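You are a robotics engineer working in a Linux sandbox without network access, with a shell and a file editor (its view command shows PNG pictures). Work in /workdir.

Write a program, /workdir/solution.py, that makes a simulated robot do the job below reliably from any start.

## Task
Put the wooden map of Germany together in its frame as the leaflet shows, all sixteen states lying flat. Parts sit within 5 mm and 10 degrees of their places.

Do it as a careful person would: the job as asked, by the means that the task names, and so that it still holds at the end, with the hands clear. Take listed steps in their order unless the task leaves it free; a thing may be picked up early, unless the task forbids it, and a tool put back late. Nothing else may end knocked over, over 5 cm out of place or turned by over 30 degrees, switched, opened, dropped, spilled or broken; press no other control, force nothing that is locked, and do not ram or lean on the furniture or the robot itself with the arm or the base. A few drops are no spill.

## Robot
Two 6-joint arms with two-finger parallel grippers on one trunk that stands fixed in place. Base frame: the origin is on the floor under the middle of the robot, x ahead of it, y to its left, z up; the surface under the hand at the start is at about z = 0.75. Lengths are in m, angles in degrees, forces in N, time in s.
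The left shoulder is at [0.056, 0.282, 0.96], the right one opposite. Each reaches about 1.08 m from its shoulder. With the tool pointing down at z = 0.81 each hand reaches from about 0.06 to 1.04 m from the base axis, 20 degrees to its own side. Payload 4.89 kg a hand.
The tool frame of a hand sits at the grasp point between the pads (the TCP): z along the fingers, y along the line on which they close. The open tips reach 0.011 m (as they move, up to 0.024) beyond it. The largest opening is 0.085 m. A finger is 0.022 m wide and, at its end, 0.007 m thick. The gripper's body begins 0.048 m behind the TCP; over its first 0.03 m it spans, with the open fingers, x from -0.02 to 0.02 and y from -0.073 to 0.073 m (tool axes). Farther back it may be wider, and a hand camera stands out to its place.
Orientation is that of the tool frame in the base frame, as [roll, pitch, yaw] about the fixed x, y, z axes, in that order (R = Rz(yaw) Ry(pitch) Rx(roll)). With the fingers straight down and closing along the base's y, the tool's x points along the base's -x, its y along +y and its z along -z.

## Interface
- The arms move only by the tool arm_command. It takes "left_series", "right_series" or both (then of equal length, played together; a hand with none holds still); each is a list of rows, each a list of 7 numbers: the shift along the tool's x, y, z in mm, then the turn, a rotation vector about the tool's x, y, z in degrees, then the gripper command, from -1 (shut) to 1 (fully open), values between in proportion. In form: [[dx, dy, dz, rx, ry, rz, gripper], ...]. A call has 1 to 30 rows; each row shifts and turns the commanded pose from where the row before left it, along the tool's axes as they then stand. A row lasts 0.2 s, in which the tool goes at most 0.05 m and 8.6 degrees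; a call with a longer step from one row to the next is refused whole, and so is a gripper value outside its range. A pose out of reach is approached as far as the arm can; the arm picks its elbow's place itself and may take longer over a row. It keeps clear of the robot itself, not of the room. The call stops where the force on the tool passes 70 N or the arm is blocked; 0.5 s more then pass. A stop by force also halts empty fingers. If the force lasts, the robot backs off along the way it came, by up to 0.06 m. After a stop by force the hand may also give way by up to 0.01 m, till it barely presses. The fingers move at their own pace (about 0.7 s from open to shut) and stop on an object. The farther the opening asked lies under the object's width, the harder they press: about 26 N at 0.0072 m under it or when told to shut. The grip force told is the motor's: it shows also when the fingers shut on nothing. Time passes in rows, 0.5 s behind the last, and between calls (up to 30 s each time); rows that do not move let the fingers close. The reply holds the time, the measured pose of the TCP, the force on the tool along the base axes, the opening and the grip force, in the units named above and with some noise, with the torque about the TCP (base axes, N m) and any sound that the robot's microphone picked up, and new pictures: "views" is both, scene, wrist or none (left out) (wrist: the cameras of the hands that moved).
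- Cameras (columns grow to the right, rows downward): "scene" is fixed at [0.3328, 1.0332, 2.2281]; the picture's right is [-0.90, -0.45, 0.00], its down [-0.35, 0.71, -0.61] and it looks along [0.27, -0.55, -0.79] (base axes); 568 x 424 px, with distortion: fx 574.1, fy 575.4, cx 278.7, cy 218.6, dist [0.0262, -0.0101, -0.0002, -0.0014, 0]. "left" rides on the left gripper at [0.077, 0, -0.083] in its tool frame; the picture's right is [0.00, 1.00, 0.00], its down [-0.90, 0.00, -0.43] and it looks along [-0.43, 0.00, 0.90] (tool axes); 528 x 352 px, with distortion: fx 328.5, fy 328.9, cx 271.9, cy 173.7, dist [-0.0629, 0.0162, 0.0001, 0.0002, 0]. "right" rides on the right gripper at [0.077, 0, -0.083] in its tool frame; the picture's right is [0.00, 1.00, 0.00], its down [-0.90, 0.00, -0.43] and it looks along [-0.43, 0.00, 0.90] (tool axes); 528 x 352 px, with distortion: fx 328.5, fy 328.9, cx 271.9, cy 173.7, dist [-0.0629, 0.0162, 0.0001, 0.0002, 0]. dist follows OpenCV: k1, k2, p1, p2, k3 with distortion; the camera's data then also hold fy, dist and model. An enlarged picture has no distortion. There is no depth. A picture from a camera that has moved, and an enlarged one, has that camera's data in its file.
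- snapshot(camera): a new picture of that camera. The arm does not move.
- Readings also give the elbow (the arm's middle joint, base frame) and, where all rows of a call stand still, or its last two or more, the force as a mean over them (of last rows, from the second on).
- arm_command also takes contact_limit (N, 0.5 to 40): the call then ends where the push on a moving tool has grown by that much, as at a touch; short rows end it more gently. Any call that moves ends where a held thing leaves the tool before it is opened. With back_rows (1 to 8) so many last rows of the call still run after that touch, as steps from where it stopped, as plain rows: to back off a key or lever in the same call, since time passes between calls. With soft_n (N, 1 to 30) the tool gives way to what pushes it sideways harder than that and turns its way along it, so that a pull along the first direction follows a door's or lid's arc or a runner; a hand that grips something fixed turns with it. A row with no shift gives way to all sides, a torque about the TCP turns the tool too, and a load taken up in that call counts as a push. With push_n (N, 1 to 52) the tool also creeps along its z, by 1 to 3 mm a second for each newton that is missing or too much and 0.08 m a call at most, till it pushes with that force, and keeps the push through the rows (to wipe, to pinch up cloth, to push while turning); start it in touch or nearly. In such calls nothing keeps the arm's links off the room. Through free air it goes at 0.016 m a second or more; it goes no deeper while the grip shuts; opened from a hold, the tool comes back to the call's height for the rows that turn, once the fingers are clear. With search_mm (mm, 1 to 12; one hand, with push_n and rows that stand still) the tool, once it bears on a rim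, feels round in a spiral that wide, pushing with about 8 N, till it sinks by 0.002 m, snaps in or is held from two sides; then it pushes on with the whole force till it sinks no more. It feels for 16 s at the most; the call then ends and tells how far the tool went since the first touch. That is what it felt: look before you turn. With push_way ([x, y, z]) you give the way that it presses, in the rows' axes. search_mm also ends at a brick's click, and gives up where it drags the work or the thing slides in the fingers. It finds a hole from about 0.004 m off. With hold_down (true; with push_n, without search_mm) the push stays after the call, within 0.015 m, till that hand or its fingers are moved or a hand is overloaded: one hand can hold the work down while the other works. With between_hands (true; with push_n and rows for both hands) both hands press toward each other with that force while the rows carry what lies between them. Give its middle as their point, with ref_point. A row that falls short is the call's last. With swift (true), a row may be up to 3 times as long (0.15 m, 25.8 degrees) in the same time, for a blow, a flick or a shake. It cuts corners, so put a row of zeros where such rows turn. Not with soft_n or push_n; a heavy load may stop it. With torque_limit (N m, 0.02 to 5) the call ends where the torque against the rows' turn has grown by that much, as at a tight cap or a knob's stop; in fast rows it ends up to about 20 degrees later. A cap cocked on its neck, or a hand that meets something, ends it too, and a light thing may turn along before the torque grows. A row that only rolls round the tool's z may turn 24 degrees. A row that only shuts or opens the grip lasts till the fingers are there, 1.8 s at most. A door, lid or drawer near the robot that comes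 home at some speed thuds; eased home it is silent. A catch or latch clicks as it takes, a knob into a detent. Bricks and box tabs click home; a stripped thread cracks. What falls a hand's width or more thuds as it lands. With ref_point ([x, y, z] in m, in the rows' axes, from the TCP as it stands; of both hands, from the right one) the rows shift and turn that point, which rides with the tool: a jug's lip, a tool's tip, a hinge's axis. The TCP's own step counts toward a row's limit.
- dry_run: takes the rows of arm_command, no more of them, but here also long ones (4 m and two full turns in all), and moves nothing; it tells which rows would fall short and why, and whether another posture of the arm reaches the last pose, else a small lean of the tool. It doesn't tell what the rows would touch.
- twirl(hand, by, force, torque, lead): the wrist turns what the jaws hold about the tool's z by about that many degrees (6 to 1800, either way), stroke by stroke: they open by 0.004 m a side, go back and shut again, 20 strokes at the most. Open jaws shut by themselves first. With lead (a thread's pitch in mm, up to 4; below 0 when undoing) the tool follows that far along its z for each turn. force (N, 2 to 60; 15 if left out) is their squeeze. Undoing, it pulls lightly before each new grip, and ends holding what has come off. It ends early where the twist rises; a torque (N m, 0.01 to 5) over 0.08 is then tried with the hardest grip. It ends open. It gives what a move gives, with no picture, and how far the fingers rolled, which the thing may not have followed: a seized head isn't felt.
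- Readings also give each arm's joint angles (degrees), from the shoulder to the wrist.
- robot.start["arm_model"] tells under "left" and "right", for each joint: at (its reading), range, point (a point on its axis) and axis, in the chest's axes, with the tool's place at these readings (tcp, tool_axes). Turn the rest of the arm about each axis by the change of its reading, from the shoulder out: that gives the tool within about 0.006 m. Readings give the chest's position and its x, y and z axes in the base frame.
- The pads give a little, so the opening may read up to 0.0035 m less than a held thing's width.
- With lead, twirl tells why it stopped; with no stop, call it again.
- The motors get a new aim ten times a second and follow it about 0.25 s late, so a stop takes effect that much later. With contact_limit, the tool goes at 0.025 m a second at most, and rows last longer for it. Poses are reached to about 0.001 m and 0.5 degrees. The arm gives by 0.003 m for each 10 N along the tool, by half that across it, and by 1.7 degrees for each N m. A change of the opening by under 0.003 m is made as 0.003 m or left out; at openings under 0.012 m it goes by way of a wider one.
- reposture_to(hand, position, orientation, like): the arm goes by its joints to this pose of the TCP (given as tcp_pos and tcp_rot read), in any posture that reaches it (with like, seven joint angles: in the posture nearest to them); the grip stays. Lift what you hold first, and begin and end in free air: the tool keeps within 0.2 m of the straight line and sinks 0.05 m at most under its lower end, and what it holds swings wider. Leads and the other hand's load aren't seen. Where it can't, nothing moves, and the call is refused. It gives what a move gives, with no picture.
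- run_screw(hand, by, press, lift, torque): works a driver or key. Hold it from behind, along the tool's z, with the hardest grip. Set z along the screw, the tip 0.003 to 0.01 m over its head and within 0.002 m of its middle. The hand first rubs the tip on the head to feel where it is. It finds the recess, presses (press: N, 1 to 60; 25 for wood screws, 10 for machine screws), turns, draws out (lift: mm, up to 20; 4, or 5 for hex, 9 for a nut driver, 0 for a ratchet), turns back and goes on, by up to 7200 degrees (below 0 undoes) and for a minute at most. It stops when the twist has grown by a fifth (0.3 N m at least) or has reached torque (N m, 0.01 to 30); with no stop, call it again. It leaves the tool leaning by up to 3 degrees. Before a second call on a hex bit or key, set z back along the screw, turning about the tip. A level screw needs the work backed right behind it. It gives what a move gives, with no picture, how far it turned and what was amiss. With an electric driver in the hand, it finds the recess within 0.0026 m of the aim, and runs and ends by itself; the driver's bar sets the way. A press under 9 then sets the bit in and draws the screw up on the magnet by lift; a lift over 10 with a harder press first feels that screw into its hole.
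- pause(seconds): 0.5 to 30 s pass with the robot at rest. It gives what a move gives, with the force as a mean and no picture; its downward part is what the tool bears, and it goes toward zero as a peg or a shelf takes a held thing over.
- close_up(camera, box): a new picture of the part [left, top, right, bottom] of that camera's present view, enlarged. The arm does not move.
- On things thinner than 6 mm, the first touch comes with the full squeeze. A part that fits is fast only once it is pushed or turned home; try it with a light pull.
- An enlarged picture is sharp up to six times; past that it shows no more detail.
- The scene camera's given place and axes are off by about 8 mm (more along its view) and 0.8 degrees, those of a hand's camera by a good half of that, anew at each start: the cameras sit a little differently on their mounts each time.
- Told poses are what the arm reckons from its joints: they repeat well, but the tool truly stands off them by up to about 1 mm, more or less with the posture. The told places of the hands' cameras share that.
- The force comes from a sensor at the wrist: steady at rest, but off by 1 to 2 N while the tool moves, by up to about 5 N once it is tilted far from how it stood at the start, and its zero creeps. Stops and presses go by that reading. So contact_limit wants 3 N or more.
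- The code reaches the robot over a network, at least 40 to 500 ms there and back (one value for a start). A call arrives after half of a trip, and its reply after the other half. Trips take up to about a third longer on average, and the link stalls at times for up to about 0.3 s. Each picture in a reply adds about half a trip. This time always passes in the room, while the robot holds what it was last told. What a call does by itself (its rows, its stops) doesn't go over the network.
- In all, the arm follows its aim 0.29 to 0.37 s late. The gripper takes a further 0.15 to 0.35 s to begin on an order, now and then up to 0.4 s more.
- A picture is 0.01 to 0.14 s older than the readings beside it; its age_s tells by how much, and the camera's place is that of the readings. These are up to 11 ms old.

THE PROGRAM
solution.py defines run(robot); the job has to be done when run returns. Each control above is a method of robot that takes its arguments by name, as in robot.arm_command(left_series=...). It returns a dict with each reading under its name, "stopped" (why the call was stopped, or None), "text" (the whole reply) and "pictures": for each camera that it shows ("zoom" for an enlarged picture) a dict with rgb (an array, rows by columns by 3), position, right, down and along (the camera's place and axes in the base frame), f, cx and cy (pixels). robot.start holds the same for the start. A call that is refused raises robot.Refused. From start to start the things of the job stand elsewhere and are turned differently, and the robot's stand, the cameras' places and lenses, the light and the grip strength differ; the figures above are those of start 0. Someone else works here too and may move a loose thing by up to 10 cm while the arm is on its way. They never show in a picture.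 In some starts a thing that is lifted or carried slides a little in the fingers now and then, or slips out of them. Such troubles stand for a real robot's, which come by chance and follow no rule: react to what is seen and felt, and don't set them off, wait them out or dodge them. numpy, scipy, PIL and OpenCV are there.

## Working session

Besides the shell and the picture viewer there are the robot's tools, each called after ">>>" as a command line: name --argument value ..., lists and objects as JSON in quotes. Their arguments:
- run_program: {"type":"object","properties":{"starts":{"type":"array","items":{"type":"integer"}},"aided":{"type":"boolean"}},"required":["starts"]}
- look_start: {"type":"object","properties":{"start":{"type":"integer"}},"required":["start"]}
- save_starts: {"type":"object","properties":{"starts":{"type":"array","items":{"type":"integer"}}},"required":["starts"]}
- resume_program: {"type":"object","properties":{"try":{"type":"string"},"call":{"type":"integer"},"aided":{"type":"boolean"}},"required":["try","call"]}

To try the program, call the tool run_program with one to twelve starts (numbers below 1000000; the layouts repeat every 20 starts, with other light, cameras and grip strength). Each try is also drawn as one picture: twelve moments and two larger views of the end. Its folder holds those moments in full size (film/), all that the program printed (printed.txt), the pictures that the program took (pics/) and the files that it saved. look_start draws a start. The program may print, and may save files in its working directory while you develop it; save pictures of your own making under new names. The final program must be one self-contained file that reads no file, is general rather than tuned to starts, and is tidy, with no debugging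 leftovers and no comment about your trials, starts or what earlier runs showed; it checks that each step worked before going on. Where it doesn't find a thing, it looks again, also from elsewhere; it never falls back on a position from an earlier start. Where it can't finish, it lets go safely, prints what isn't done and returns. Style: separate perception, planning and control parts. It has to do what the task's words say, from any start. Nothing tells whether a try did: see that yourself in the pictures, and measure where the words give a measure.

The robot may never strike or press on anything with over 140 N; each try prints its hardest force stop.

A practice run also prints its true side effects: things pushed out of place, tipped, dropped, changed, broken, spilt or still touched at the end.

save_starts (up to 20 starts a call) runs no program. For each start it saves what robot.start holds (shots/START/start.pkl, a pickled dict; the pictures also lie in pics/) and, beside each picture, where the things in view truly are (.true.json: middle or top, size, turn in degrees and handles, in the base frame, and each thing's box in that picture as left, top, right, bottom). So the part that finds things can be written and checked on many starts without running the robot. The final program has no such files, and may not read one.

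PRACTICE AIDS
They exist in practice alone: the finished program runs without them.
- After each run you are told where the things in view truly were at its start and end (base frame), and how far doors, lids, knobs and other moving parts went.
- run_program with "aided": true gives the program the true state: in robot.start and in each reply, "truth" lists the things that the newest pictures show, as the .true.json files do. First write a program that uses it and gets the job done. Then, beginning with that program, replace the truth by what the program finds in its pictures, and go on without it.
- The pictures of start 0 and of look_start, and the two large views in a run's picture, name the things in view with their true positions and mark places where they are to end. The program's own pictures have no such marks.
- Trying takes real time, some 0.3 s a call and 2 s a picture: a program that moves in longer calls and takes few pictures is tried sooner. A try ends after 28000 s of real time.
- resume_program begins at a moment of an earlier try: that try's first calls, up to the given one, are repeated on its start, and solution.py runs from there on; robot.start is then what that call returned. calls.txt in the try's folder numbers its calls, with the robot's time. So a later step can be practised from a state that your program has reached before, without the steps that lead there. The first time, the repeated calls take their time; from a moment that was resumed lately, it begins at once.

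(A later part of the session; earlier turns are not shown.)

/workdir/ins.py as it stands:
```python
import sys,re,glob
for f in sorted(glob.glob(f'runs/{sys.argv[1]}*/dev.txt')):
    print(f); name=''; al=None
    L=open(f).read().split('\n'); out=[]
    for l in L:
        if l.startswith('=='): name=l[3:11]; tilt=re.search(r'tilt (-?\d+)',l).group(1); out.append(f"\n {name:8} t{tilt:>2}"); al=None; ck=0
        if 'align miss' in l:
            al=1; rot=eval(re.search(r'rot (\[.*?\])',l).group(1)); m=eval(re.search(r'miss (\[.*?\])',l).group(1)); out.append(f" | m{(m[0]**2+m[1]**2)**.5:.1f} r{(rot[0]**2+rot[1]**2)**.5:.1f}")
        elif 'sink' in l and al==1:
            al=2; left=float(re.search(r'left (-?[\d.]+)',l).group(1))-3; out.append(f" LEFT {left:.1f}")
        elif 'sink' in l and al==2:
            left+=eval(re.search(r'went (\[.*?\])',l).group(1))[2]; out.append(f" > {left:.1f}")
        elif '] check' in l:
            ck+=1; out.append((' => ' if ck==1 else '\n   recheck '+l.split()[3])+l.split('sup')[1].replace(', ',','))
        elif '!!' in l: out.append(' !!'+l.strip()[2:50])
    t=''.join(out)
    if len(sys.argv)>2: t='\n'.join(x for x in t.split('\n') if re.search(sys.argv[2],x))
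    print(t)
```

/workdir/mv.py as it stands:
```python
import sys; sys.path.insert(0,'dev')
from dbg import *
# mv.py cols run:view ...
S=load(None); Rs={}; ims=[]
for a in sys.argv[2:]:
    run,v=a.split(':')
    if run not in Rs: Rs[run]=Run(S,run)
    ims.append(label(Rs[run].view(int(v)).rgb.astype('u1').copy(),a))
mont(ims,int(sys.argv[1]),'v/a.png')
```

```bash
cd /workdir && python3 ins.py 012 "Berlin|Bremen|Hamburg|Saarland" | cut -c1-200; python3 ins.py 014 "Berlin|Bremen|Hamburg" | cut -c1-200; for s in 203 206 210 213 215; do echo $s; sed -n '/DROP Saar/,$p' runs/016_start$s/dev.txt | grep -E "DROP|TRUTH|check v.*(Saar|Berl|Brem|Hamb)" | cut -c1-120 | sed 's/^ *//; s/\[[0-9]*\] //' | awk '/TRUTH/{if($0==l)next; l=$0} {print}' | head -34; done
```

```text
runs/012_start201/dev.txt
 Saarland t-0 | m0.1 r0.4 LEFT 0.3 =>  0.92/201 off [0.1,0.4,-0.3,0.4,0.8,-0.9]
 Berlin l t-0 | m0.2 r0.1 LEFT 3.2 > -1.6 =>  1.00/167 off [0.3,-0.9,0.7,-0.4,-0.1,0.0]
 Bremen r t-0 | m0.2 r0.5 LEFT 4.9 > 2.1 > -2.2 =>  0.72/168 off [0.3,0.4,-0.1,0.1,-0.3,0.0]
 Hamburg  t-0 | m0.1 r1.0 LEFT -0.1 =>  0.95/167 off [-0.2,-0.3,0.4,-0.0,-0.1,0.0]
   recheck Saarland 0.99/201 off [0.1,0.1,0.2,0.1,0.9,-0.9]
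   recheck Berlin 1.00/166 off [0.4,-0.9,0.7,-0.4,-0.0,-0.0]
   recheck Bremen 0.76/166 off [0.4,0.3,-0.2,0.0,-0.3,-0.0]
   recheck Hamburg 0.93/166 off [-0.1,-0.1,0.1,-0.0,-0.1,0.0]
runs/012_start204/dev.txt
 Saarland t-0 | m0.2 r0.5 LEFT 0.5 =>  0.94/203 off [0.6,0.1,-0.4,-0.2,-0.5,-0.7]
 Berlin l t-0 | m0.2 r0.9 LEFT 3.5 > -1.7 =>  1.00/167 off [-0.1,-1.1,0.5,-0.3,-0.0,-0.0]
 Bremen r t-0 | m0.2 r1.2 LEFT 3.7 > 0.1 =>  0.73/167 off [-0.7,0.2,0.1,0.4,-0.4,-0.0]
 Hamburg  t-0 | m0.2 r0.3 LEFT 0.0 =>  0.95/166 off [-0.1,-0.6,0.1,-0.1,-0.2,0.0]
   recheck Saarland 1.00/202 off [0.3,0.1,0.2,0.2,0.8,-0.4]
   recheck Berlin 1.00/166 off [-0.2,-1.1,0.2,-0.2,-0.1,-0.0]
   recheck Bremen 0.73/164 off [-0.6,0.1,-0.3,0.3,-0.4,-0.0]
   recheck Hamburg 0.98/166 off [-0.1,-0.6,-0.0,-0.2,-0.2,0.0]
runs/012_start205/dev.txt
 Saarland t-0 | m0.1 r0.4 LEFT 0.1 =>  0.97/187 off [0.3,0.1,-0.6,-0.1,0.3,-0.4]
 Berlin l t-0 | m0.1 r0.8 LEFT 6.1 > 0.3 =>  1.00/166 off [-0.2,0.6,0.2,0.2,-0.6,-0.0]
 Bremen r t-6 | m0.1 r0.9 LEFT 5.0 > -0.1 =>  0.69/166 off [0.1,0.5,0.1,0.7,-0.5,0.0]
 Hamburg  t-6 | m0.3 r0.1 LEFT -0.3 =>  0.91/168 off [0.2,-0.1,-0.1,-0.0,0.3,0.0]
   recheck Saarland 0.70/202 off [-0.9,-0.3,-0.2,0.2,1.1,0.9]
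   recheck Berlin 1.00/166 off [-0.2,0.3,0.6,0.1,-0.6,-0.0]
   recheck Bremen 0.78/165 off [0.1,0.6,-0.1,0.7,-0.5,-0.0]
   recheck Hamburg 0.96/165 off [0.3,-0.1,0.2,-0.1,-0.1,0.0]
   recheck Saarland 0.74/202 off [-0.9,-0.3,-0.3,0.2,1.2,1.1]
   recheck Berlin 1.00/166 off [-0.2,0.3,0.6,0.2,-0.6,0.0]
   recheck Bremen 0.80/166 off [0.2,0.6,-0.1,0.7,-0.4,-0.0]
   recheck Hamburg 0.93/166 off [0.3,-0.1,0.0,-0.4,-0.1,-0.0]
   recheck Saarland 0.71/202 off [-0.8,-0.3,-0.4,0.2,0.9,0.6]
   recheck Berlin 1.00/166 off [-0.2,0.3,0.6,0.2,-0.5,0.0]
   recheck Bremen 0.77/166 off [0.2,0.5,-0.1,0.7,-0.5,-0.0]
   recheck Hamburg 0.96/166 off [0.3,-0.0,0.2,-0.3,-0.1,-0.0]
runs/012_start207/dev.txt
 Saarland t-0 | m0.0 r0.9 LEFT 1.2 =>  0.95/185 off [0.3,0.1,-0.1,-0.4,0.3,1.0]
 Berlin l t-0 | m0.1 r1.1 LEFT 3.7 > 1.6 > -3.8 =>  1.00/168 off [0.8,-0.7,1.1,-0.6,-0.5,-0.0]
 Bremen r t-0 | m0.2 r0.4 LEFT 4.7 > -0.1 =>  0.80/167 off [0.7,0.4,0.1,0.0,0.3,-0.0]
 Hamburg  t-0 | m0.1 r0.8 LEFT 6.0 > 0.1 =>  0.95/165 off [0.2,-0.2,0.0,-0.4,-0.0,-0.0]
   recheck Saarland 1.00/203 off [0.2,0.1,0.2,-0.1,0.7,1.0]
   recheck Berlin 1.00/167 off [0.9,-0.5,0.4,-0.4,-0.6,-0.0]
   recheck Bremen 0.75/166 off [0.6,0.4,-0.2,0.2,0.3,0.0]
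   recheck Hamburg 0.90/166 off [0.2,-0.3,0.5,-0.0,-0.4,0.0]
runs/012_start208/dev.txt
 Saarland t-0 | m0.0 r1.4 LEFT 1.0 =>  0.94/202 off [0.1,0.4,0.1,0.5,0.9,-0.9]
 Berlin l t-0 | m0.0 r0.3 LEFT 5.0 > 0.6 =>  1.00/167 off [0.3,0.1,0.4,-0.6,0.0,-0.0]
 Bremen r t-0 | m0.2 r1.0 LEFT 6.0 > 3.1 > -3.4 =>  0.95/168 off [-0.3,1.0,0.5,0.5,0.2,0.0]
 Hamburg  t-0 | m0.1 r0.5 LEFT -0.4 =>  0.98/164 off [0.1,0.2,0.3,-0.4,-0.4,-0.0]
   recheck Saarland 1.00/202 off [0.2,0.4,-0.2,-0.2,0.9,-1.3]
   recheck Berlin 1.00/167 off [0.3,-0.0,0.3,-0.6,0.1,-0.0]
   recheck Bremen 0.92/167 off [-0.3,1.0,0.4,0.7,0.2,-0.0]
   recheck Hamburg 0.96/164 off [0.1,0.2,0.3,-0.4,-0.2,-0.0]
runs/012_start209/dev.txt
 Saarland t-0 | m0.1 r0.3 LEFT -0.3 =>  0.96/207 off [0.0,0.7,-0.6,0.5,-0.9,-3.0]
 Berlin r t-12 | m0.1 r0.8 LEFT 4.6 > 0.1 =>  1.00/167 off [0.2,0.0,0.9,-0.5,-0.5,-0.0]
 Bremen r t-0 | m0.3 r0.8 LEFT 3.1 > -0.0 =>  0.71/166 off [-0.6,0.5,0.0,0.1,0.4,0.0]
 Hamburg  t-0 | m0.1 r0.9 LEFT -0.1 =>  0.91/165 off [-0.5,-0.0,0.1,-0.0,-0.3,0.0]
   recheck Saarland 1.00/201 off [-0.5,0.6,0.3,-0.2,0.9,-2.7]
   recheck Berlin 1.00/167 off [0.3,0.3,0.6,-0.6,-0.4,0.0]
   recheck Bremen 0.71/168 off [-0.5,0.6,-0.1,0.1,0.3,0.0]
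   recheck Hamburg 0.91/166 off [-0.4,-0.0,0.1,-0.1,-0.2,-0.0]
runs/012_start211/dev.txt
 Saarland t-0 | m0.1 r0.5 LEFT 0.2 =>  0.91/190 off [-0.0,-0.2,-0.3,-0.4,0.3,0.7]
 Berlin l t-6 | m0.2 r0.3 LEFT 5.4 > 2.9 > -0.3 =>  1.00/167 off [0.6,-0.1,0.8,-0.2,0.0,-0.0]
 Bremen r t-0 | m0.1 r0.9 LEFT 5.6 > 0.3 =>  0.77/167 off [-0.5,0.1,0.1,0.5,-0.8,0.0]
 Hamburg  t-0 | m0.1 r0.3 LEFT -0.2 =>  0.92/166 off [0.3,-0.7,0.1,0.2,-0.1,0.0]
   recheck Saarland 1.00/201 off [0.1,-0.3,0.3,0.4,0.9,0.8]
   recheck Berlin 1.00/166 off [0.6,-0.1,0.4,-0.1,0.0,-0.0]
   recheck Bremen 0.77/167 off [-0.3,0.1,0.1,0.3,-0.9,0.0]
   recheck Hamburg 0.89/166 off [0.4,-0.7,0.2,0.0,-0.1,-0.0]
runs/012_start212/dev.txt
 Saarland t-0 | m0.1 r0.5 LEFT -0.2 =>  0.98/190 off [-0.1,0.3,-0.4,0.1,0.3,-0.1]
 Berlin l t-6 | m0.2 r0.6 LEFT 4.8 > -0.2 =>  1.00/166 off [0.2,0.4,0.5,-0.4,-0.2,-0.0]
 Bremen r t-6 | m0.0 r1.0 LEFT 4.1 > 0.0 =>  0.86/166 off [-0.3,0.5,0.1,0.1,-0.1,0.0]
 Hamburg  t-6 | m0.1 r0.3 LEFT -0.1 =>  0.97/167 off [0.1,0.5,0.3,-0.2,-0.2,0.0]
   recheck Saarland 0.98/200 off [0.0,0.3,-0.2,-0.1,1.0,0.3]
   recheck Berlin 1.00/166 off [0.2,0.7,0.2,-0.3,-0.3,0.0]
   recheck Bremen 0.76/168 off [-0.3,0.6,-0.2,0.2,0.1,-0.0]
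   recheck Hamburg 0.96/167 off [0.1,0.5,0.3,-0.1,-0.2,0.0]
runs/014_start201/dev.txt
 Berlin l t-0 | m0.3 r1.9 LEFT 6.2 > 0.5 =>  1.00/167 off [0.6,0.3,0.7,-0.4,-0.1,-0.0]
 Bremen r t-0 | m0.2 r0.4 LEFT 5.6 > 0.1 =>  0.71/168 off [-0.5,0.4,-0.1,-0.0,-0.5,-0.0]
 Hamburg  t-0 !! take: it is not where it was t=1008.6 =>  0.60/166 off [-0.4,-0.7,-0.5,-0.2,0.4,0.0] !! check: it does not lie well in its place t=1060
   recheck Hamburg 0.55/166 off [-1.0,-0.4,-0.4,-0.4,-0.1,0.0] !! check: it does not lie well in its place t=1064
   recheck Hamburg 0.52/166 off [-0.3,-0.7,-0.6,-0.1,-0.3,0.0] !! check: it does not lie well in its place t=1248
   recheck Hamburg 0.58/164 off [-0.7,-0.7,-0.1,-0.3,-0.2,-0.0] !! check: it does not lie well in its place t=1253
   recheck Hamburg 0.56/165 off [-0.5,-0.7,-0.3,0.0,0.4,-0.0] !! check: it does not lie well in its place t=1440
   recheck Hamburg 0.58/166 off [-0.7,-0.5,-0.6,0.2,-0.3,0.0] !! check: it does not lie well in its place t=1445
   recheck Berlin 1.00/167 off [0.7,0.4,0.8,-0.4,-0.1,-0.0]
   recheck Bremen 0.73/166 off [-0.5,0.4,-0.1,0.0,-0.4,-0.0]
runs/014_start207/dev.txt
 Berlin l t-0 !! take: it is not where it was t=853.8
 Berlin l t-0 | m0.1 r0.3 LEFT 4.6 > 0.3 =>  1.00/167 off [-0.1,-1.1,2.1,-0.0,0.1,0.0]
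 Bremen r t-0 | m0.1 r0.1 LEFT 4.6 > -0.1 =>  0.78/167 off [-0.3,0.0,0.1,-0.1,-0.0,0.0]
 Hamburg  t-0 | m0.4 r1.1 LEFT 0.0 =>  0.92/165 off [-0.5,-0.2,0.2,-0.3,-0.2,0.0]
   recheck Berlin 1.00/168 off [-0.1,-0.9,1.6,0.2,0.1,-0.0]
   recheck Bremen 0.81/166 off [-0.3,0.2,-0.1,0.1,-0.0,0.0]
   recheck Hamburg 0.88/165 off [-0.5,-0.2,0.2,-0.2,-0.3,0.0]
   recheck Berlin 1.00/167 off [-0.2,-1.0,1.6,0.1,0.1,-0.0]
   recheck Bremen 0.76/166 off [-0.2,0.3,-0.1,0.0,-0.3,0.0]
   recheck Hamburg 0.87/166 off [-0.5,-0.2,0.3,-0.1,-0.2,0.0]
runs/014_start209/dev.txt
 Berlin r t-12 | m0.1 r0.5 LEFT 4.9 > 0.2 =>  1.00/168 off [-0.1,0.2,0.8,-0.5,-0.2,-0.0]
 Bremen r t-0 | m0.2 r0.2 LEFT 4.1 > 0.0 =>  0.71/166 off [-0.0,-0.2,-0.1,0.1,0.0,-0.0]
 Hamburg  t-0 | m0.1 r1.4 LEFT 0.2 =>  0.92/167 off [0.4,-0.5,0.2,0.0,-0.2,0.0]
   recheck Berlin 1.00/166 off [-0.3,0.5,0.7,-0.6,-0.2,0.0]
   recheck Bremen 0.71/167 off [-0.1,-0.2,-0.0,0.2,0.0,0.0]
   recheck Hamburg 0.90/166 off [0.3,-0.4,0.0,-0.1,-0.1,0.0]
runs/014_start212/dev.txt
 Berlin l t-6 | m0.1 r0.6 LEFT 5.4 > 0.3 =>  1.00/166 off [-0.0,0.0,0.5,-0.3,0.1,-0.0]
 Bremen r t-6 | m0.2 r0.4 LEFT 3.8 > 0.4 =>  0.89/167 off [-0.1,0.4,0.2,0.0,-0.2,0.0]
 Hamburg  t-6 | m0.1 r0.6 LEFT 0.2 =>  0.92/167 off [0.2,0.4,0.2,-0.2,-0.2,-0.0]
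   recheck Berlin 1.00/168 off [-0.1,0.3,0.3,-0.1,-0.1,-0.0]
   recheck Bremen 0.77/167 off [-0.1,0.6,-0.0,0.2,-0.1,-0.0]
   recheck Hamburg 0.95/167 off [0.3,0.5,0.2,-0.3,-0.3,-0.0]
203
DROP Saarland off 0.8 height 13 view 54
TRUTH saarland piece [0.601, 0.146, 0.77] yaw -110.0 tilt 0 [0.758, 0.782]
check v61 Saarland sup 0.97/202 off [0.0, -0.3, -0.1, 0.3, 0.9, 0.7]
TRUTH saarland piece [0.595, 0.146, 0.77] yaw -89.0 tilt 0 [0.758, 0.782]
DROP Berlin off 3.1 height 15 view 83
check v94 Berlin sup 0.29/167 off [0.1, -0.4, -0.1, -0.1, -0.2, -0.0]
check v94 Berlin sup 0.37/335 off [0.7, -0.1, -0.4, 0.3, 0.8, -0.0]
check v129 Berlin sup 1.00/166 off [-0.1, 0.8, 0.6, -0.4, -0.3, 0.0]
DROP Bremen off 2.3 height 15 view 134
TRUTH bremen peg [0.735, 0.096, 0.771] yaw 110.0 tilt 65 [0.756, 0.786]
check v141 Bremen sup 0.59/165 off [-0.7, -2.2, -1.5, 1.3, 1.6, 0.0]
check v141 Bremen sup 0.38/332 off [-1.5, -0.1, 0.2, 0.3, 0.4, -0.0]
check v145 Bremen sup 0.46/166 off [-1.5, 0.0, -0.0, 0.5, 0.2, 0.0]
check v145 Bremen sup 0.38/333 off [-1.4, 0.4, 0.1, 0.3, -0.1, 0.0]
check v149 Bremen sup 0.49/167 off [-1.5, -0.1, 0.1, 0.3, 0.2, 0.0]
check v149 Bremen sup 0.53/333 off [-1.5, -0.2, 0.2, 0.2, 0.4, -0.0]
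check v153 Bremen sup 0.62/167 off [-0.7, -2.3, -1.4, 1.2, 1.6, 0.0]
check v153 Bremen sup 0.52/332 off [-1.4, 0.4, 0.1, 0.7, -0.4, -0.0]
check v161 Bremen sup 0.59/167 off [-0.5, -2.3, -1.5, 1.3, 1.2, 0.0]
check v161 Bremen sup 0.44/331 off [-1.4, -0.2, 0.2, -0.1, 0.1, 0.0]
check v165 Bremen sup 0.59/166 off [-0.7, -2.5, -1.3, 1.1, 1.6, 0.0]
check v165 Bremen sup 0.41/332 off [-1.5, -0.1, 0.1, 0.3, 0.4, -0.0]
check v169 Bremen sup 0.59/167 off [-0.5, -2.2, -1.6, 1.2, 1.4, 0.0]
check v169 Bremen sup 0.42/332 off [-1.4, -0.1, 0.0, 0.3, 0.1, 0.0]
check v173 Bremen sup 0.57/168 off [-0.6, -2.2, -1.6, 1.3, 1.7, 0.0]
check v173 Bremen sup 0.51/332 off [-1.5, -0.1, 0.1, 0.2, 0.7, -0.0]
check v177 Bremen sup 0.36/167 off [-1.4, -0.1, -0.0, 0.1, -0.2, 0.0]
check v177 Bremen sup 0.35/332 off [-1.4, -0.2, 0.2, 0.0, -0.2, -0.0]
check v181 Bremen sup 0.58/167 off [-0.7, -2.4, -1.4, 1.3, 1.6, 0.0]
check v181 Bremen sup 0.45/332 off [-1.5, -0.1, 0.2, 0.6, 0.8, -0.0]
check v185 Bremen sup 0.59/167 off [-0.7, -2.4, -1.4, 1.1, 1.6, 0.0]
check v185 Bremen sup 0.45/332 off [-1.4, -0.2, 0.1, -0.0, 0.4, -0.0]
check v189 Bremen sup 0.61/168 off [-1.5, -0.1, -0.1, 0.4, 0.3, 0.0]
check v189 Bremen sup 0.51/333 off [-1.5, -0.2, 0.2, 0.1, 0.5, -0.0]
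206
DROP Saarland off 1.4 height 16 view 53
TRUTH saarland piece [0.625, 0.02, 0.77] yaw -105.0 tilt 0 [0.758, 0.782]
check v60 Saarland sup 0.96/188 off [-0.1, 0.7, -0.6, 0.0, 0.4, -0.6]
TRUTH saarland piece [0.616, 0.034, 0.77] yaw -90.0 tilt 0 [0.758, 0.782]
DROP Berlin off 1.4 height 15 view 81
check v83 Berlin sup 0.99/165 off [-0.3, 0.5, 3.6, -0.7, -0.2, 0.0]
check v83 Berlin sup 0.60/331 off [0.1, -0.1, -0.5, -0.3, -0.6, 0.0]
check v88 Berlin sup 1.00/166 off [0.2, 1.0, 0.3, -0.3, -0.2, 0.0]
DROP Bremen off 1.6 height 12 view 93
TRUTH bremen peg [0.758, -0.015, 0.772] yaw -63.0 tilt 23 [0.756, 0.788]
check v95 Bremen sup 0.58/166 off [-0.1, -0.7, -0.4, 0.1, -0.7, -0.0]
check v95 Bremen sup 0.57/333 off [0.4, -0.5, -0.2, -0.0, 0.1, -0.0]
check v100 Bremen sup 0.62/178 off [0.6, 0.1, 0.6, 0.9, 1.5, 0.0]
DROP Hamburg off 3.1 height 16 view 105
TRUTH hamburg peg [0.779, -0.045, 0.77] yaw 160.0 tilt 0 [0.758, 0.782]
check v107 Hamburg sup 0.99/166 off [0.7, 0.1, 0.2, -0.4, 0.0, -0.0]
check v107 Hamburg sup 0.97/331 off [0.7, 0.1, 0.3, -0.2, -0.1, -0.0]
check v114 Saarland sup 1.00/201 off [0.1, 0.5, -0.0, -0.2, 0.8, -0.3]
TRUTH saarland piece [0.616, 0.034, 0.77] yaw -90.0 tilt 0 [0.758, 0.782]
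check v114 Saarland sup 1.00/405 off [0.1, 0.4, 0.1, -0.1, 1.0, -0.0]
check v118 Berlin sup 1.00/166 off [0.3, 1.2, 0.2, -0.4, -0.1, 0.0]
check v118 Berlin sup 1.00/332 off [0.3, 1.2, 0.4, -0.3, -0.1, -0.0]
check v122 Bremen sup 0.45/166 off [0.5, -1.0, -0.7, 0.4, -0.5, -0.0]
TRUTH bremen peg [0.758, -0.015, 0.772] yaw -63.0 tilt 23 [0.756, 0.788]
check v122 Bremen sup 0.59/335 off [1.2, -0.9, -0.3, 1.2, -0.6, -0.0]
check v126 Hamburg sup 0.99/166 off [0.7, 0.1, 0.2, -0.4, -0.0, -0.0]
TRUTH hamburg peg [0.779, -0.045, 0.77] yaw 160.0 tilt 0 [0.758, 0.782]
check v126 Hamburg sup 0.98/332 off [0.7, 0.1, 0.3, -0.2, -0.0, -0.0]
check v130 Bremen sup 0.55/166 off [0.5, -1.0, -0.7, 0.4, -0.4, -0.0]
TRUTH bremen peg [0.758, -0.015, 0.772] yaw -63.0 tilt 23 [0.756, 0.788]
check v130 Bremen sup 0.56/333 off [1.2, -1.0, -0.1, -0.0, -0.2, 0.0]
check v139 Bremen sup 0.50/167 off [1.8, -1.1, -0.9, -0.3, 0.4, -0.0]
TRUTH bremen peg [0.758, -0.017, 0.772] yaw -64.0 tilt 23 [0.756, 0.788]
check v143 Bremen sup 0.63/169 off [1.9, -1.5, -0.9, 0.4, 0.3, -0.0]
210
DROP Saarland off 1.4 height 15 view 63
TRUTH saarland piece [0.692, 0.041, 0.77] yaw -86.0 tilt 0 [0.758, 0.782]
check v65 Saarland sup 0.80/202 off [-0.5, 1.0, 0.3, -0.3, 0.5, 1.8]
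check v65 Saarland sup 0.63/407 off [-0.5, 1.0, 0.2, -0.5, 0.5, 1.8]
DROP Berlin off 3.1 height 17 view 91
check v102 Berlin sup 1.00/168 off [0.6, -0.8, 0.4, -0.4, -0.1, -0.0]
DROP Bremen off 1.8 height 19 view 107
TRUTH bremen peg [0.837, -0.007, 0.772] yaw -57.0 tilt 26 [0.757, 0.788]
check v109 Bremen sup 0.61/166 off [-0.4, -0.5, -0.0, -0.2, 0.2, -0.0]
check v109 Bremen sup 0.54/333 off [0.2, -0.3, -0.1, 0.2, 0.0, 0.0]
check v118 Bremen sup 0.69/167 off [-0.7, -0.3, -2.0, 0.4, -1.6, -0.1]
TRUTH bremen peg [0.836, -0.008, 0.772] yaw -55.0 tilt 24 [0.756, 0.789]
DROP Hamburg off 0.9 height 11 view 123
TRUTH hamburg peg [0.858, -0.033, 0.77] yaw -115.0 tilt 0 [0.758, 0.782]
check v125 Bremen sup 0.55/168 off [0.2, -1.7, -0.7, 0.1, 0.1, 0.0]
TRUTH bremen peg [0.836, -0.008, 0.772] yaw -55.0 tilt 24 [0.756, 0.789]
check v125 Bremen sup 0.55/332 off [0.8, -1.2, -0.2, 1.1, 1.4, 0.0]
check v129 Hamburg sup 0.99/167 off [0.1, 0.9, 0.2, -0.1, -0.1, 0.0]
TRUTH hamburg peg [0.858, -0.033, 0.77] yaw -115.0 tilt 0 [0.758, 0.782]
check v129 Hamburg sup 0.97/334 off [0.1, 1.0, 0.1, -0.1, -0.1, 0.0]
check v133 Bremen sup 0.62/166 off [0.4, -1.8, -0.7, 0.5, -0.3, -0.0]
TRUTH bremen peg [0.836, -0.008, 0.772] yaw -55.0 tilt 24 [0.756, 0.789]
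check v133 Bremen sup 0.56/332 off [0.6, -2.0, -0.2, -0.4, 0.7, -0.0]
check v142 Bremen sup 0.93/166 off [0.8, -0.3, 1.3, 0.8, -1.6, 0.0]
TRUTH bremen peg [0.838, -0.005, 0.772] yaw -60.0 tilt 2 [0.76, 0.784]
check v147 Saarland sup 0.99/201 off [-0.7, 0.2, 0.4, -0.2, 0.4, 1.5]
TRUTH saarland piece [0.691, 0.041, 0.77] yaw -87.0 tilt 0 [0.758, 0.782]
check v147 Saarland sup 0.99/406 off [-0.8, 0.3, 0.2, 0.0, 0.6, 1.8]
check v151 Berlin sup 1.00/167 off [0.4, -0.3, 0.3, -0.3, -0.0, -0.0]
check v151 Berlin sup 1.00/334 off [0.4, -0.4, 0.4, -0.2, -0.0, 0.0]
check v155 Hamburg sup 0.95/166 off [0.9, -0.6, 0.1, 0.1, -0.1, -0.0]
TRUTH hamburg peg [0.856, -0.034, 0.77] yaw -106.0 tilt 0 [0.758, 0.782]
check v155 Hamburg sup 0.97/332 off [0.9, -0.7, 0.2, 0.1, -0.1, -0.0]
check v159 Bremen sup 0.92/168 off [0.8, 0.3, 1.4, 0.8, -1.6, 0.0]
213
DROP Saarland off 1.2 height 16 view 62
TRUTH saarland piece [0.528, 0.144, 0.77] yaw -83.0 tilt 0 [0.758, 0.782]
check v64 Saarland sup 0.49/202 off [-0.5, -1.5, 0.2, -0.2, 0.6, 0.1]
check v64 Saarland sup 0.49/405 off [-0.4, -1.0, -1.6, -1.1, -0.8, -0.3]
check v73 Saarland sup 0.93/207 off [0.3, 0.5, -0.7, 0.2, -1.0, -0.3]
TRUTH saarland piece [0.527, 0.145, 0.77] yaw -91.0 tilt 0 [0.758, 0.782]
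DROP Berlin off 2.7 height 10 view 94
check v96 Berlin sup 0.55/166 off [0.3, -0.2, 0.1, -0.1, -0.2, 0.0]
check v96 Berlin sup 0.54/332 off [0.3, 0.2, -0.6, -0.3, -0.1, -0.0]
check v121 Berlin sup 1.00/167 off [1.1, -0.1, 0.7, -0.3, -0.0, 0.0]
DROP Bremen off 2.0 height 15 view 126
TRUTH bremen peg [0.67, 0.092, 0.774] yaw 98.0 tilt 15 [0.759, 0.788]
check v128 Bremen sup 0.48/167 off [-0.1, -0.5, -0.4, 0.3, 0.5, 0.0]
check v128 Bremen sup 0.55/332 off [-0.6, -0.2, 0.1, 0.5, -0.1, 0.0]
check v133 Bremen sup 0.64/169 off [0.8, 0.8, 0.1, -0.8, 0.2, -0.0]
TRUTH bremen peg [0.67, 0.091, 0.772] yaw 98.0 tilt 13 [0.758, 0.786]
DROP Hamburg off 3.4 height 12 view 138
TRUTH hamburg peg [0.688, 0.063, 0.77] yaw -179.0 tilt 0 [0.758, 0.782]
check v141 Hamburg sup 0.96/167 off [0.7, -0.4, 0.0, 0.1, -0.1, -0.0]
check v141 Hamburg sup 0.95/332 off [0.7, -0.4, 0.1, 0.1, -0.1, 0.0]
check v149 Saarland sup 1.00/202 off [-0.3, 0.4, 0.1, -0.0, 0.8, 0.3]
TRUTH saarland piece [0.527, 0.145, 0.77] yaw -91.0 tilt 0 [0.758, 0.782]
check v149 Saarland sup 1.00/405 off [-0.3, 0.4, 0.2, 0.0, 0.8, 0.4]
check v154 Berlin sup 1.00/166 off [1.2, -0.0, 0.4, -0.3, -0.1, -0.0]
check v154 Berlin sup 1.00/332 off [1.2, 0.0, 0.3, -0.2, -0.1, -0.0]
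check v158 Bremen sup 0.46/166 off [0.8, -0.5, 0.2, -0.1, 0.4, -0.0]
TRUTH bremen peg [0.67, 0.091, 0.772] yaw 99.0 tilt 13 [0.758, 0.786]
check v158 Bremen sup 0.54/333 off [0.0, -0.1, 0.2, 0.3, 0.7, -0.0]
check v162 Hamburg sup 0.94/165 off [0.6, -0.4, -0.0, 0.1, 0.1, 0.0]
TRUTH hamburg peg [0.688, 0.063, 0.77] yaw -179.0 tilt 0 [0.758, 0.782]
check v162 Hamburg sup 0.94/331 off [0.7, -0.4, 0.0, 0.1, 0.0, 0.0]
check v166 Bremen sup 0.59/167 off [0.7, -0.4, -0.3, 0.1, 0.3, 0.0]
TRUTH bremen peg [0.67, 0.091, 0.772] yaw 99.0 tilt 13 [0.758, 0.786]
check v166 Bremen sup 0.54/334 off [0.0, -0.2, 0.0, 0.2, 0.9, -0.0]
215
DROP Saarland off 1.7 height 17 view 61
TRUTH saarland piece [0.611, 0.03, 0.77] yaw -54.0 tilt 0 [0.758, 0.782]
check v69 Saarland sup 0.96/189 off [-0.4, 0.3, -0.5, 0.1, 0.1, 0.2]
TRUTH saarland piece [0.611, 0.043, 0.77] yaw -92.0 tilt 0 [0.758, 0.782]
DROP Berlin off 0.9 height 19 view 90
check v92 Berlin sup 1.00/166 off [-0.4, 0.7, 3.1, -1.1, -0.1, 0.0]
check v92 Berlin sup 0.65/334 off [-1.0, 0.4, 1.6, -1.3, -1.8, 0.0]
DROP Bremen off 2.0 height 22 view 99
TRUTH bremen peg [0.762, -0.017, 0.771] yaw -144.0 tilt 65 [0.754, 0.787]
check v109 Bremen sup 0.56/167 off [0.1, -0.6, -0.2, 0.3, -0.5, -0.0]
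check v109 Bremen sup 0.51/331 off [0.2, -0.6, -0.2, -0.3, -0.3, -0.0]
check v127 Bremen sup 0.60/166 off [0.3, -0.8, 0.2, 0.3, -0.7, -0.0]
check v127 Bremen sup 0.47/330 off [0.4, -0.5, -0.6, -0.2, -0.3, 0.0]
DROP Hamburg off 2.4 height 19 view 137
TRUTH hamburg peg [0.768, -0.04, 0.772] yaw -117.0 tilt 28 [0.757, 0.788]
check v139 Berlin sup 1.00/166 off [-0.4, 0.5, 3.2, -1.1, -0.2, -0.0]
check v139 Berlin sup 0.65/332 off [-0.9, 0.4, 1.8, -1.1, -1.7, 0.0]
check v143 Hamburg sup 0.42/166 off [-1.0, -0.1, 0.5, 0.2, 0.2, 0.0]
check v143 Hamburg sup 0.42/333 off [0.4, 0.6, 0.2, 0.4, 1.4, -0.0]
check v148 Hamburg sup 0.55/197 off [-1.1, 0.2, 0.3, 1.2, -0.6, -0.0]
TRUTH hamburg peg [0.77, -0.04, 0.772] yaw -117.0 tilt 22 [0.757, 0.787]
check v152 Berlin sup 1.00/166 off [-0.4, 0.3, 3.1, -1.1, -0.2, 0.0]
check v152 Berlin sup 0.63/332 off [-1.1, 0.3, 1.4, -1.4, -2.0, 0.1]
check v156 Hamburg sup 0.54/166 off [0.1, -0.6, -0.2, 0.1, -0.1, 0.0]
check v156 Hamburg sup 0.53/332 off [0.1, -0.6, 0.0, 0.5, -0.3, 0.0]
check v161 Hamburg sup 0.99/166 off [-0.1, 1.1, 0.3, 0.2, -0.2, 0.0]
TRUTH hamburg peg [0.772, -0.042, 0.77] yaw -117.0 tilt 0 [0.758, 0.782]
check v168 Bremen sup 0.71/167 off [-0.1, 0.1, -0.3, 0.4, -0.4, 0.0]
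TRUTH bremen peg [0.755, -0.012, 0.77] yaw -170.0 tilt 0 [0.758, 0.782]
check v173 Saarland sup 1.00/201 off [-0.2, 0.2, -0.3, -0.3, 0.8, 0.4]
TRUTH saarland piece [0.611, 0.043, 0.77] yaw -92.0 tilt 0 [0.758, 0.782]
check v173 Saarland sup 1.00/406 off [-0.2, 0.1, 0.1, -0.1, 0.9, 0.6]
check v177 Berlin sup 1.00/165 off [-0.3, 0.5, 3.1, -1.1, -0.1, 0.0]
check v177 Berlin sup 0.64/333 off [-1.0, 0.3, 1.5, -1.2, -2.0, 0.0]
```

```bash
cd /workdir && for s in 206 213 210 203; do echo "--- $s"; sed -n '/DROP Bremen/,$p' runs/016_start$s/dev.txt | grep -E "Bremen|bremen|sink|!! take" | grep -v "toppled.*cred 0.[56]" | cut -c1-150 | sed 's/^ *//; s/\[[0-9]*\] //; s/ moved.*//' | awk '/TRUTH/{if($0==l)next; l=$0} {print}' | head -27; done; python3 mv.py 4 016_start206:94 016_start206:96 016_start206:98 016_start213:127 016_start213:129 016_start210:108 016_start210:110 016_start203:142
```

```text
--- 206
DROP Bremen off 1.6 height 12 view 93
TRUTH bremen peg [0.758, -0.015, 0.772] yaw -63.0 tilt 23 [0.756, 0.788]
lying v94 Bremen sup 0.64/114 cred 0.64 at [763.5, -15.2, 754.0] 0.0 lean 0.0
tilted v94 Bremen sup 0.94/112 cred 0.94 at [763.1, -15.6, 760.4] 0.1 lean 21.8
toppled v94 Bremen cred 0.91 at [760.7, -15.2, 767.5] az -23 lean 172
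toppled v94 Bremen cred 0.89 at [760.8, -15.2, 767.3] az -22 lean 172
spot Bremen at [763.0, -16.0, 750.0] -> True last v94 t=614.4 cpu=22
check v95 Bremen sup 0.58/166 off [-0.1, -0.7, -0.4, 0.1, -0.7, -0.0]
check v95 Bremen sup 0.57/333 off [0.4, -0.5, -0.2, -0.0, 0.1, -0.0]
recheck Bremen -> False loose True t=622.9
== Bremen right cost 6.6 tilt -0 heading 160->10 direct True t=622.9 cpu=23
lying v99 Bremen sup 0.97/116 cred 0.97 at [763.4, -15.6, 761.2] 0.2 lean 23.5
sink 20.0 went [0.2, 0.0, -19.4] left 0.6 F [0.0, 0.2, 0.9] op 25.9
sink 20.2 went [0.1, 0.4, -1.0] left 19.2 F [-5.0, -4.6, 37.2] op 11.9
check v100 Bremen sup 0.62/178 off [0.6, 0.1, 0.6, 0.9, 1.5, 0.0]
sink 20.0 went [0.0, -0.2, -20.1] left -0.1 F [-1.0, 0.7, 1.2] op 25.5
check v122 Bremen sup 0.45/166 off [0.5, -1.0, -0.7, 0.4, -0.5, -0.0]
check v122 Bremen sup 0.59/335 off [1.2, -0.9, -0.3, 1.2, -0.6, -0.0]
recheck Bremen -> False loose False t=731.1
check v130 Bremen sup 0.55/166 off [0.5, -1.0, -0.7, 0.4, -0.4, -0.0]
check v130 Bremen sup 0.56/333 off [1.2, -1.0, -0.1, -0.0, -0.2, 0.0]
recheck Bremen -> False loose False t=746.8
tilted v134 Bremen sup 0.70/90 cred 0.70 at [611.5, 31.5, 758.7] 0.3 lean 28.1
lying v135 Bremen sup 0.48/117 cred 0.09 at [612.2, 33.3, 758.7] 0.7 lean 29.4
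tilted v135 Bremen sup 0.59/116 cred 0.58 at [613.2, 32.2, 755.1] 0.9 lean 19.7
tilted v134 Bremen sup 0.38/91 cred 0.25 at [602.4, 101.3, 762.1] 5.0 lean 35.1
spot Bremen at [614.0, -55.0, 763.0] -> False last v135 t=751.5 cpu=36
--- 213
DROP Bremen off 2.0 height 15 view 126
TRUTH bremen peg [0.67, 0.092, 0.774] yaw 98.0 tilt 15 [0.759, 0.788]
lying v127 Bremen sup 0.66/116 cred 0.66 at [673.5, 91.8, 754.0] -0.0 lean 0.0
tilted v127 Bremen sup 0.92/114 cred 0.92 at [673.6, 92.2, 761.2] 0.1 lean 15.8
spot Bremen at [673.0, 92.0, 750.0] -> True last v127 t=800.4 cpu=42
check v128 Bremen sup 0.48/167 off [-0.1, -0.5, -0.4, 0.3, 0.5, 0.0]
check v128 Bremen sup 0.55/332 off [-0.6, -0.2, 0.1, 0.5, -0.1, 0.0]
recheck Bremen -> False loose True t=808.5
== Bremen left cost 4.0 tilt -0 heading -160->-41 direct True t=808.5 cpu=43
lying v132 Bremen sup 0.96/117 cred 0.96 at [673.6, 92.8, 761.9] 0.2 lean 14.9
sink 20.0 went [0.2, 0.2, -21.2] left -1.2 F [-0.4, 0.1, 0.3] op 25.6
sink 20.2 went [0.5, -0.4, -2.6] left 17.6 F [-10.2, 2.9, 33.5] op 12.0
check v133 Bremen sup 0.64/169 off [0.8, 0.8, 0.1, -0.8, 0.2, -0.0]
TRUTH bremen peg [0.67, 0.091, 0.772] yaw 98.0 tilt 13 [0.758, 0.786]
sink 20.0 went [0.4, -0.1, -20.0] left 0.0 F [-0.1, 0.7, -0.2] op 26.0
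check v158 Bremen sup 0.46/166 off [0.8, -0.5, 0.2, -0.1, 0.4, -0.0]
TRUTH bremen peg [0.67, 0.091, 0.772] yaw 99.0 tilt 13 [0.758, 0.786]
check v158 Bremen sup 0.54/333 off [0.0, -0.1, 0.2, 0.3, 0.7, -0.0]
recheck Bremen -> False loose False t=935.3
check v166 Bremen sup 0.59/167 off [0.7, -0.4, -0.3, 0.1, 0.3, 0.0]
check v166 Bremen sup 0.54/334 off [0.0, -0.2, 0.0, 0.2, 0.9, -0.0]
recheck Bremen -> False loose False t=951.0
lying v171 Bremen sup 0.73/82 cred 0.73 at [390.5, 25.1, 754.0] 0.0 lean 0.0
tilted v171 Bremen sup 0.76/75 cred 0.76 at [389.8, 25.2, 754.1] -1.5 lean 11.1
toppled v171 Bremen cred 0.83 at [390.4, 29.5, 761.5] az -83 lean 69
lying v172 Bremen sup 0.65/84 cred 0.65 at [390.4, 25.6, 754.0] 0.0 lean 0.0
tilted v172 Bremen sup 0.86/76 cred 0.86 at [391.0, 24.2, 758.7] 0.1 lean 11.3
--- 210
DROP Bremen off 1.8 height 19 view 107
TRUTH bremen peg [0.837, -0.007, 0.772] yaw -57.0 tilt 26 [0.757, 0.788]
lying v108 Bremen sup 0.68/116 cred 0.68 at [840.8, -3.5, 750.0] -0.0 lean 0.0
tilted v108 Bremen sup 0.82/115 cred 0.82 at [839.0, -3.4, 762.7] -2.3 lean 20.8
tilted v107 Bremen sup 0.44/93 cred 0.28 at [881.3, 110.9, 759.9] 7.0 lean 34.6
tilted v107 Bremen sup 0.29/102 cred 0.16 at [808.2, 108.8, 758.6] -0.0 lean 10.5
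spot Bremen at [839.0, -3.0, 750.0] -> True last v108 t=704.2 cpu=45
check v109 Bremen sup 0.61/166 off [-0.4, -0.5, -0.0, -0.2, 0.2, -0.0]
check v109 Bremen sup 0.54/333 off [0.2, -0.3, -0.1, 0.2, 0.0, 0.0]
recheck Bremen -> False loose False t=714.3
tilted v113 Bremen sup 0.63/79 cred 0.63 at [696.4, 36.0, 757.4] 0.0 lean 21.2
lying v114 Bremen sup 0.69/115 cred 0.05 at [697.8, 37.4, 760.5] 0.0 lean 21.5
tilted v114 Bremen sup 0.56/117 cred 0.56 at [695.7, 39.0, 758.8] -4.7 lean 31.3
tilted v113 Bremen sup 0.41/88 cred 0.21 at [679.0, 101.8, 761.9] 6.4 lean 37.5
spot Bremen at [691.0, -49.0, 763.0] -> False last v114 t=719.1 cpu=50
tilted v115 Bremen sup 0.92/84 cred 0.92 at [838.9, -2.9, 760.9] -2.1 lean 21.8
lying v116 Bremen sup 0.78/116 cred 0.78 at [839.1, -3.3, 762.4] -2.5 lean 22.7
tilted v116 Bremen sup 0.92/117 cred 0.92 at [838.8, -2.9, 761.9] -5.6 lean 27.3
spot Bremen at [831.0, -45.0, 763.0] -> True last v116 t=725.8 cpu=54
== Bremen right cost 2.9 tilt -0 heading 75->22 direct True t=725.8 cpu=54
lying v117 Bremen sup 0.71/113 cred 0.71 at [839.0, -2.1, 760.8] -6.5 lean 26.9
sink 20.0 went [-0.1, -0.4, -19.5] left 0.5 F [-0.2, -0.1, -1.1] op 26.0
sink 20.2 went [0.2, 0.1, -0.7] left 19.5 F [-7.6, -4.1, 33.9] op 12.0
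check v118 Bremen sup 0.69/167 off [-0.7, -0.3, -2.0, 0.4, -1.6, -0.1]
TRUTH bremen peg [0.836, -0.008, 0.772] yaw -55.0 tilt 24 [0.756, 0.789]
sink 20.0 went [0.2, 0.0, -19.0] left 1.0 F [-0.3, 0.1, -0.2] op 25.6
check v125 Bremen sup 0.55/168 off [0.2, -1.7, -0.7, 0.1, 0.1, 0.0]
--- 203
DROP Bremen off 2.3 height 15 view 134
TRUTH bremen peg [0.735, 0.096, 0.771] yaw 110.0 tilt 65 [0.756, 0.786]
lying v135 Bremen sup 0.68/114 cred 0.68 at [734.6, 97.2, 754.0] -0.0 lean 0.0
tilted v135 Bremen sup 0.65/114 cred 0.65 at [734.7, 97.3, 753.6] -0.0 lean 0.6
toppled v135 Bremen cred 0.80 at [744.4, 100.8, 766.0] az -154 lean 66
toppled v135 Bremen cred 0.73 at [741.3, 101.2, 776.9] az -139 lean 137
toppled v135 Bremen cred 0.70 at [740.1, 99.4, 774.1] az -88 lean 176
lying v136 Bremen sup 0.60/114 cred 0.60 at [742.0, 98.2, 754.0] 0.0 lean 0.0
tilted v136 Bremen sup 0.71/116 cred 0.71 at [742.1, 99.0, 766.1] 2.5 lean 21.0
toppled v136 Bremen cred 0.73 at [741.4, 101.3, 776.9] az -139 lean 137
toppled v136 Bremen cred 0.74 at [740.0, 99.3, 775.3] az -173 lean 176
lying v137 Bremen sup 0.63/115 cred 0.63 at [733.1, 98.3, 763.0] 0.0 lean 0.0
tilted v137 Bremen sup 0.71/119 cred 0.71 at [737.7, 98.0, 758.6] -0.1 lean 12.0
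toppled v137 Bremen cred 0.70 at [741.2, 101.2, 777.6] az -139 lean 137
toppled v137 Bremen cred 0.70 at [738.2, 99.4, 779.6] az -112 lean 178
toppled v138 Bremen cred 0.70 at [741.3, 101.3, 777.2] az -139 lean 137
toppled v139 Bremen cred 0.87 at [744.4, 100.8, 766.1] az -154 lean 66
toppled v139 Bremen cred 0.71 at [741.4, 101.2, 777.0] az -139 lean 137
toppled v139 Bremen cred 0.79 at [739.0, 99.2, 776.9] az 53 lean 176
tilted v134 Bremen sup 0.78/79 cred 0.78 at [744.0, 101.3, 755.1] -1.3 lean 10.7
lying v140 Bremen sup 0.68/114 cred 0.68 at [743.5, 101.6, 756.3] -1.2 lean 10.2
tilted v140 Bremen sup 0.73/116 cred 0.73 at [743.1, 99.0, 762.8] 3.8 lean 20.1
toppled v140 Bremen cred 0.73 at [741.3, 101.3, 777.2] az -139 lean 137
tilted v134 Bremen sup 0.47/90 cred 0.47 at [809.5, 214.7, 757.9] -0.3 lean 4.3
spot Bremen at [745.0, 98.0, 750.0] -> True last v140 t=1052.4 cpu=72
check v141 Bremen sup 0.59/165 off [-0.7, -2.2, -1.5, 1.3, 1.6, 0.0]
check v141 Bremen sup 0.38/332 off [-1.5, -0.1, 0.2, 0.3, 0.4, -0.0]
```

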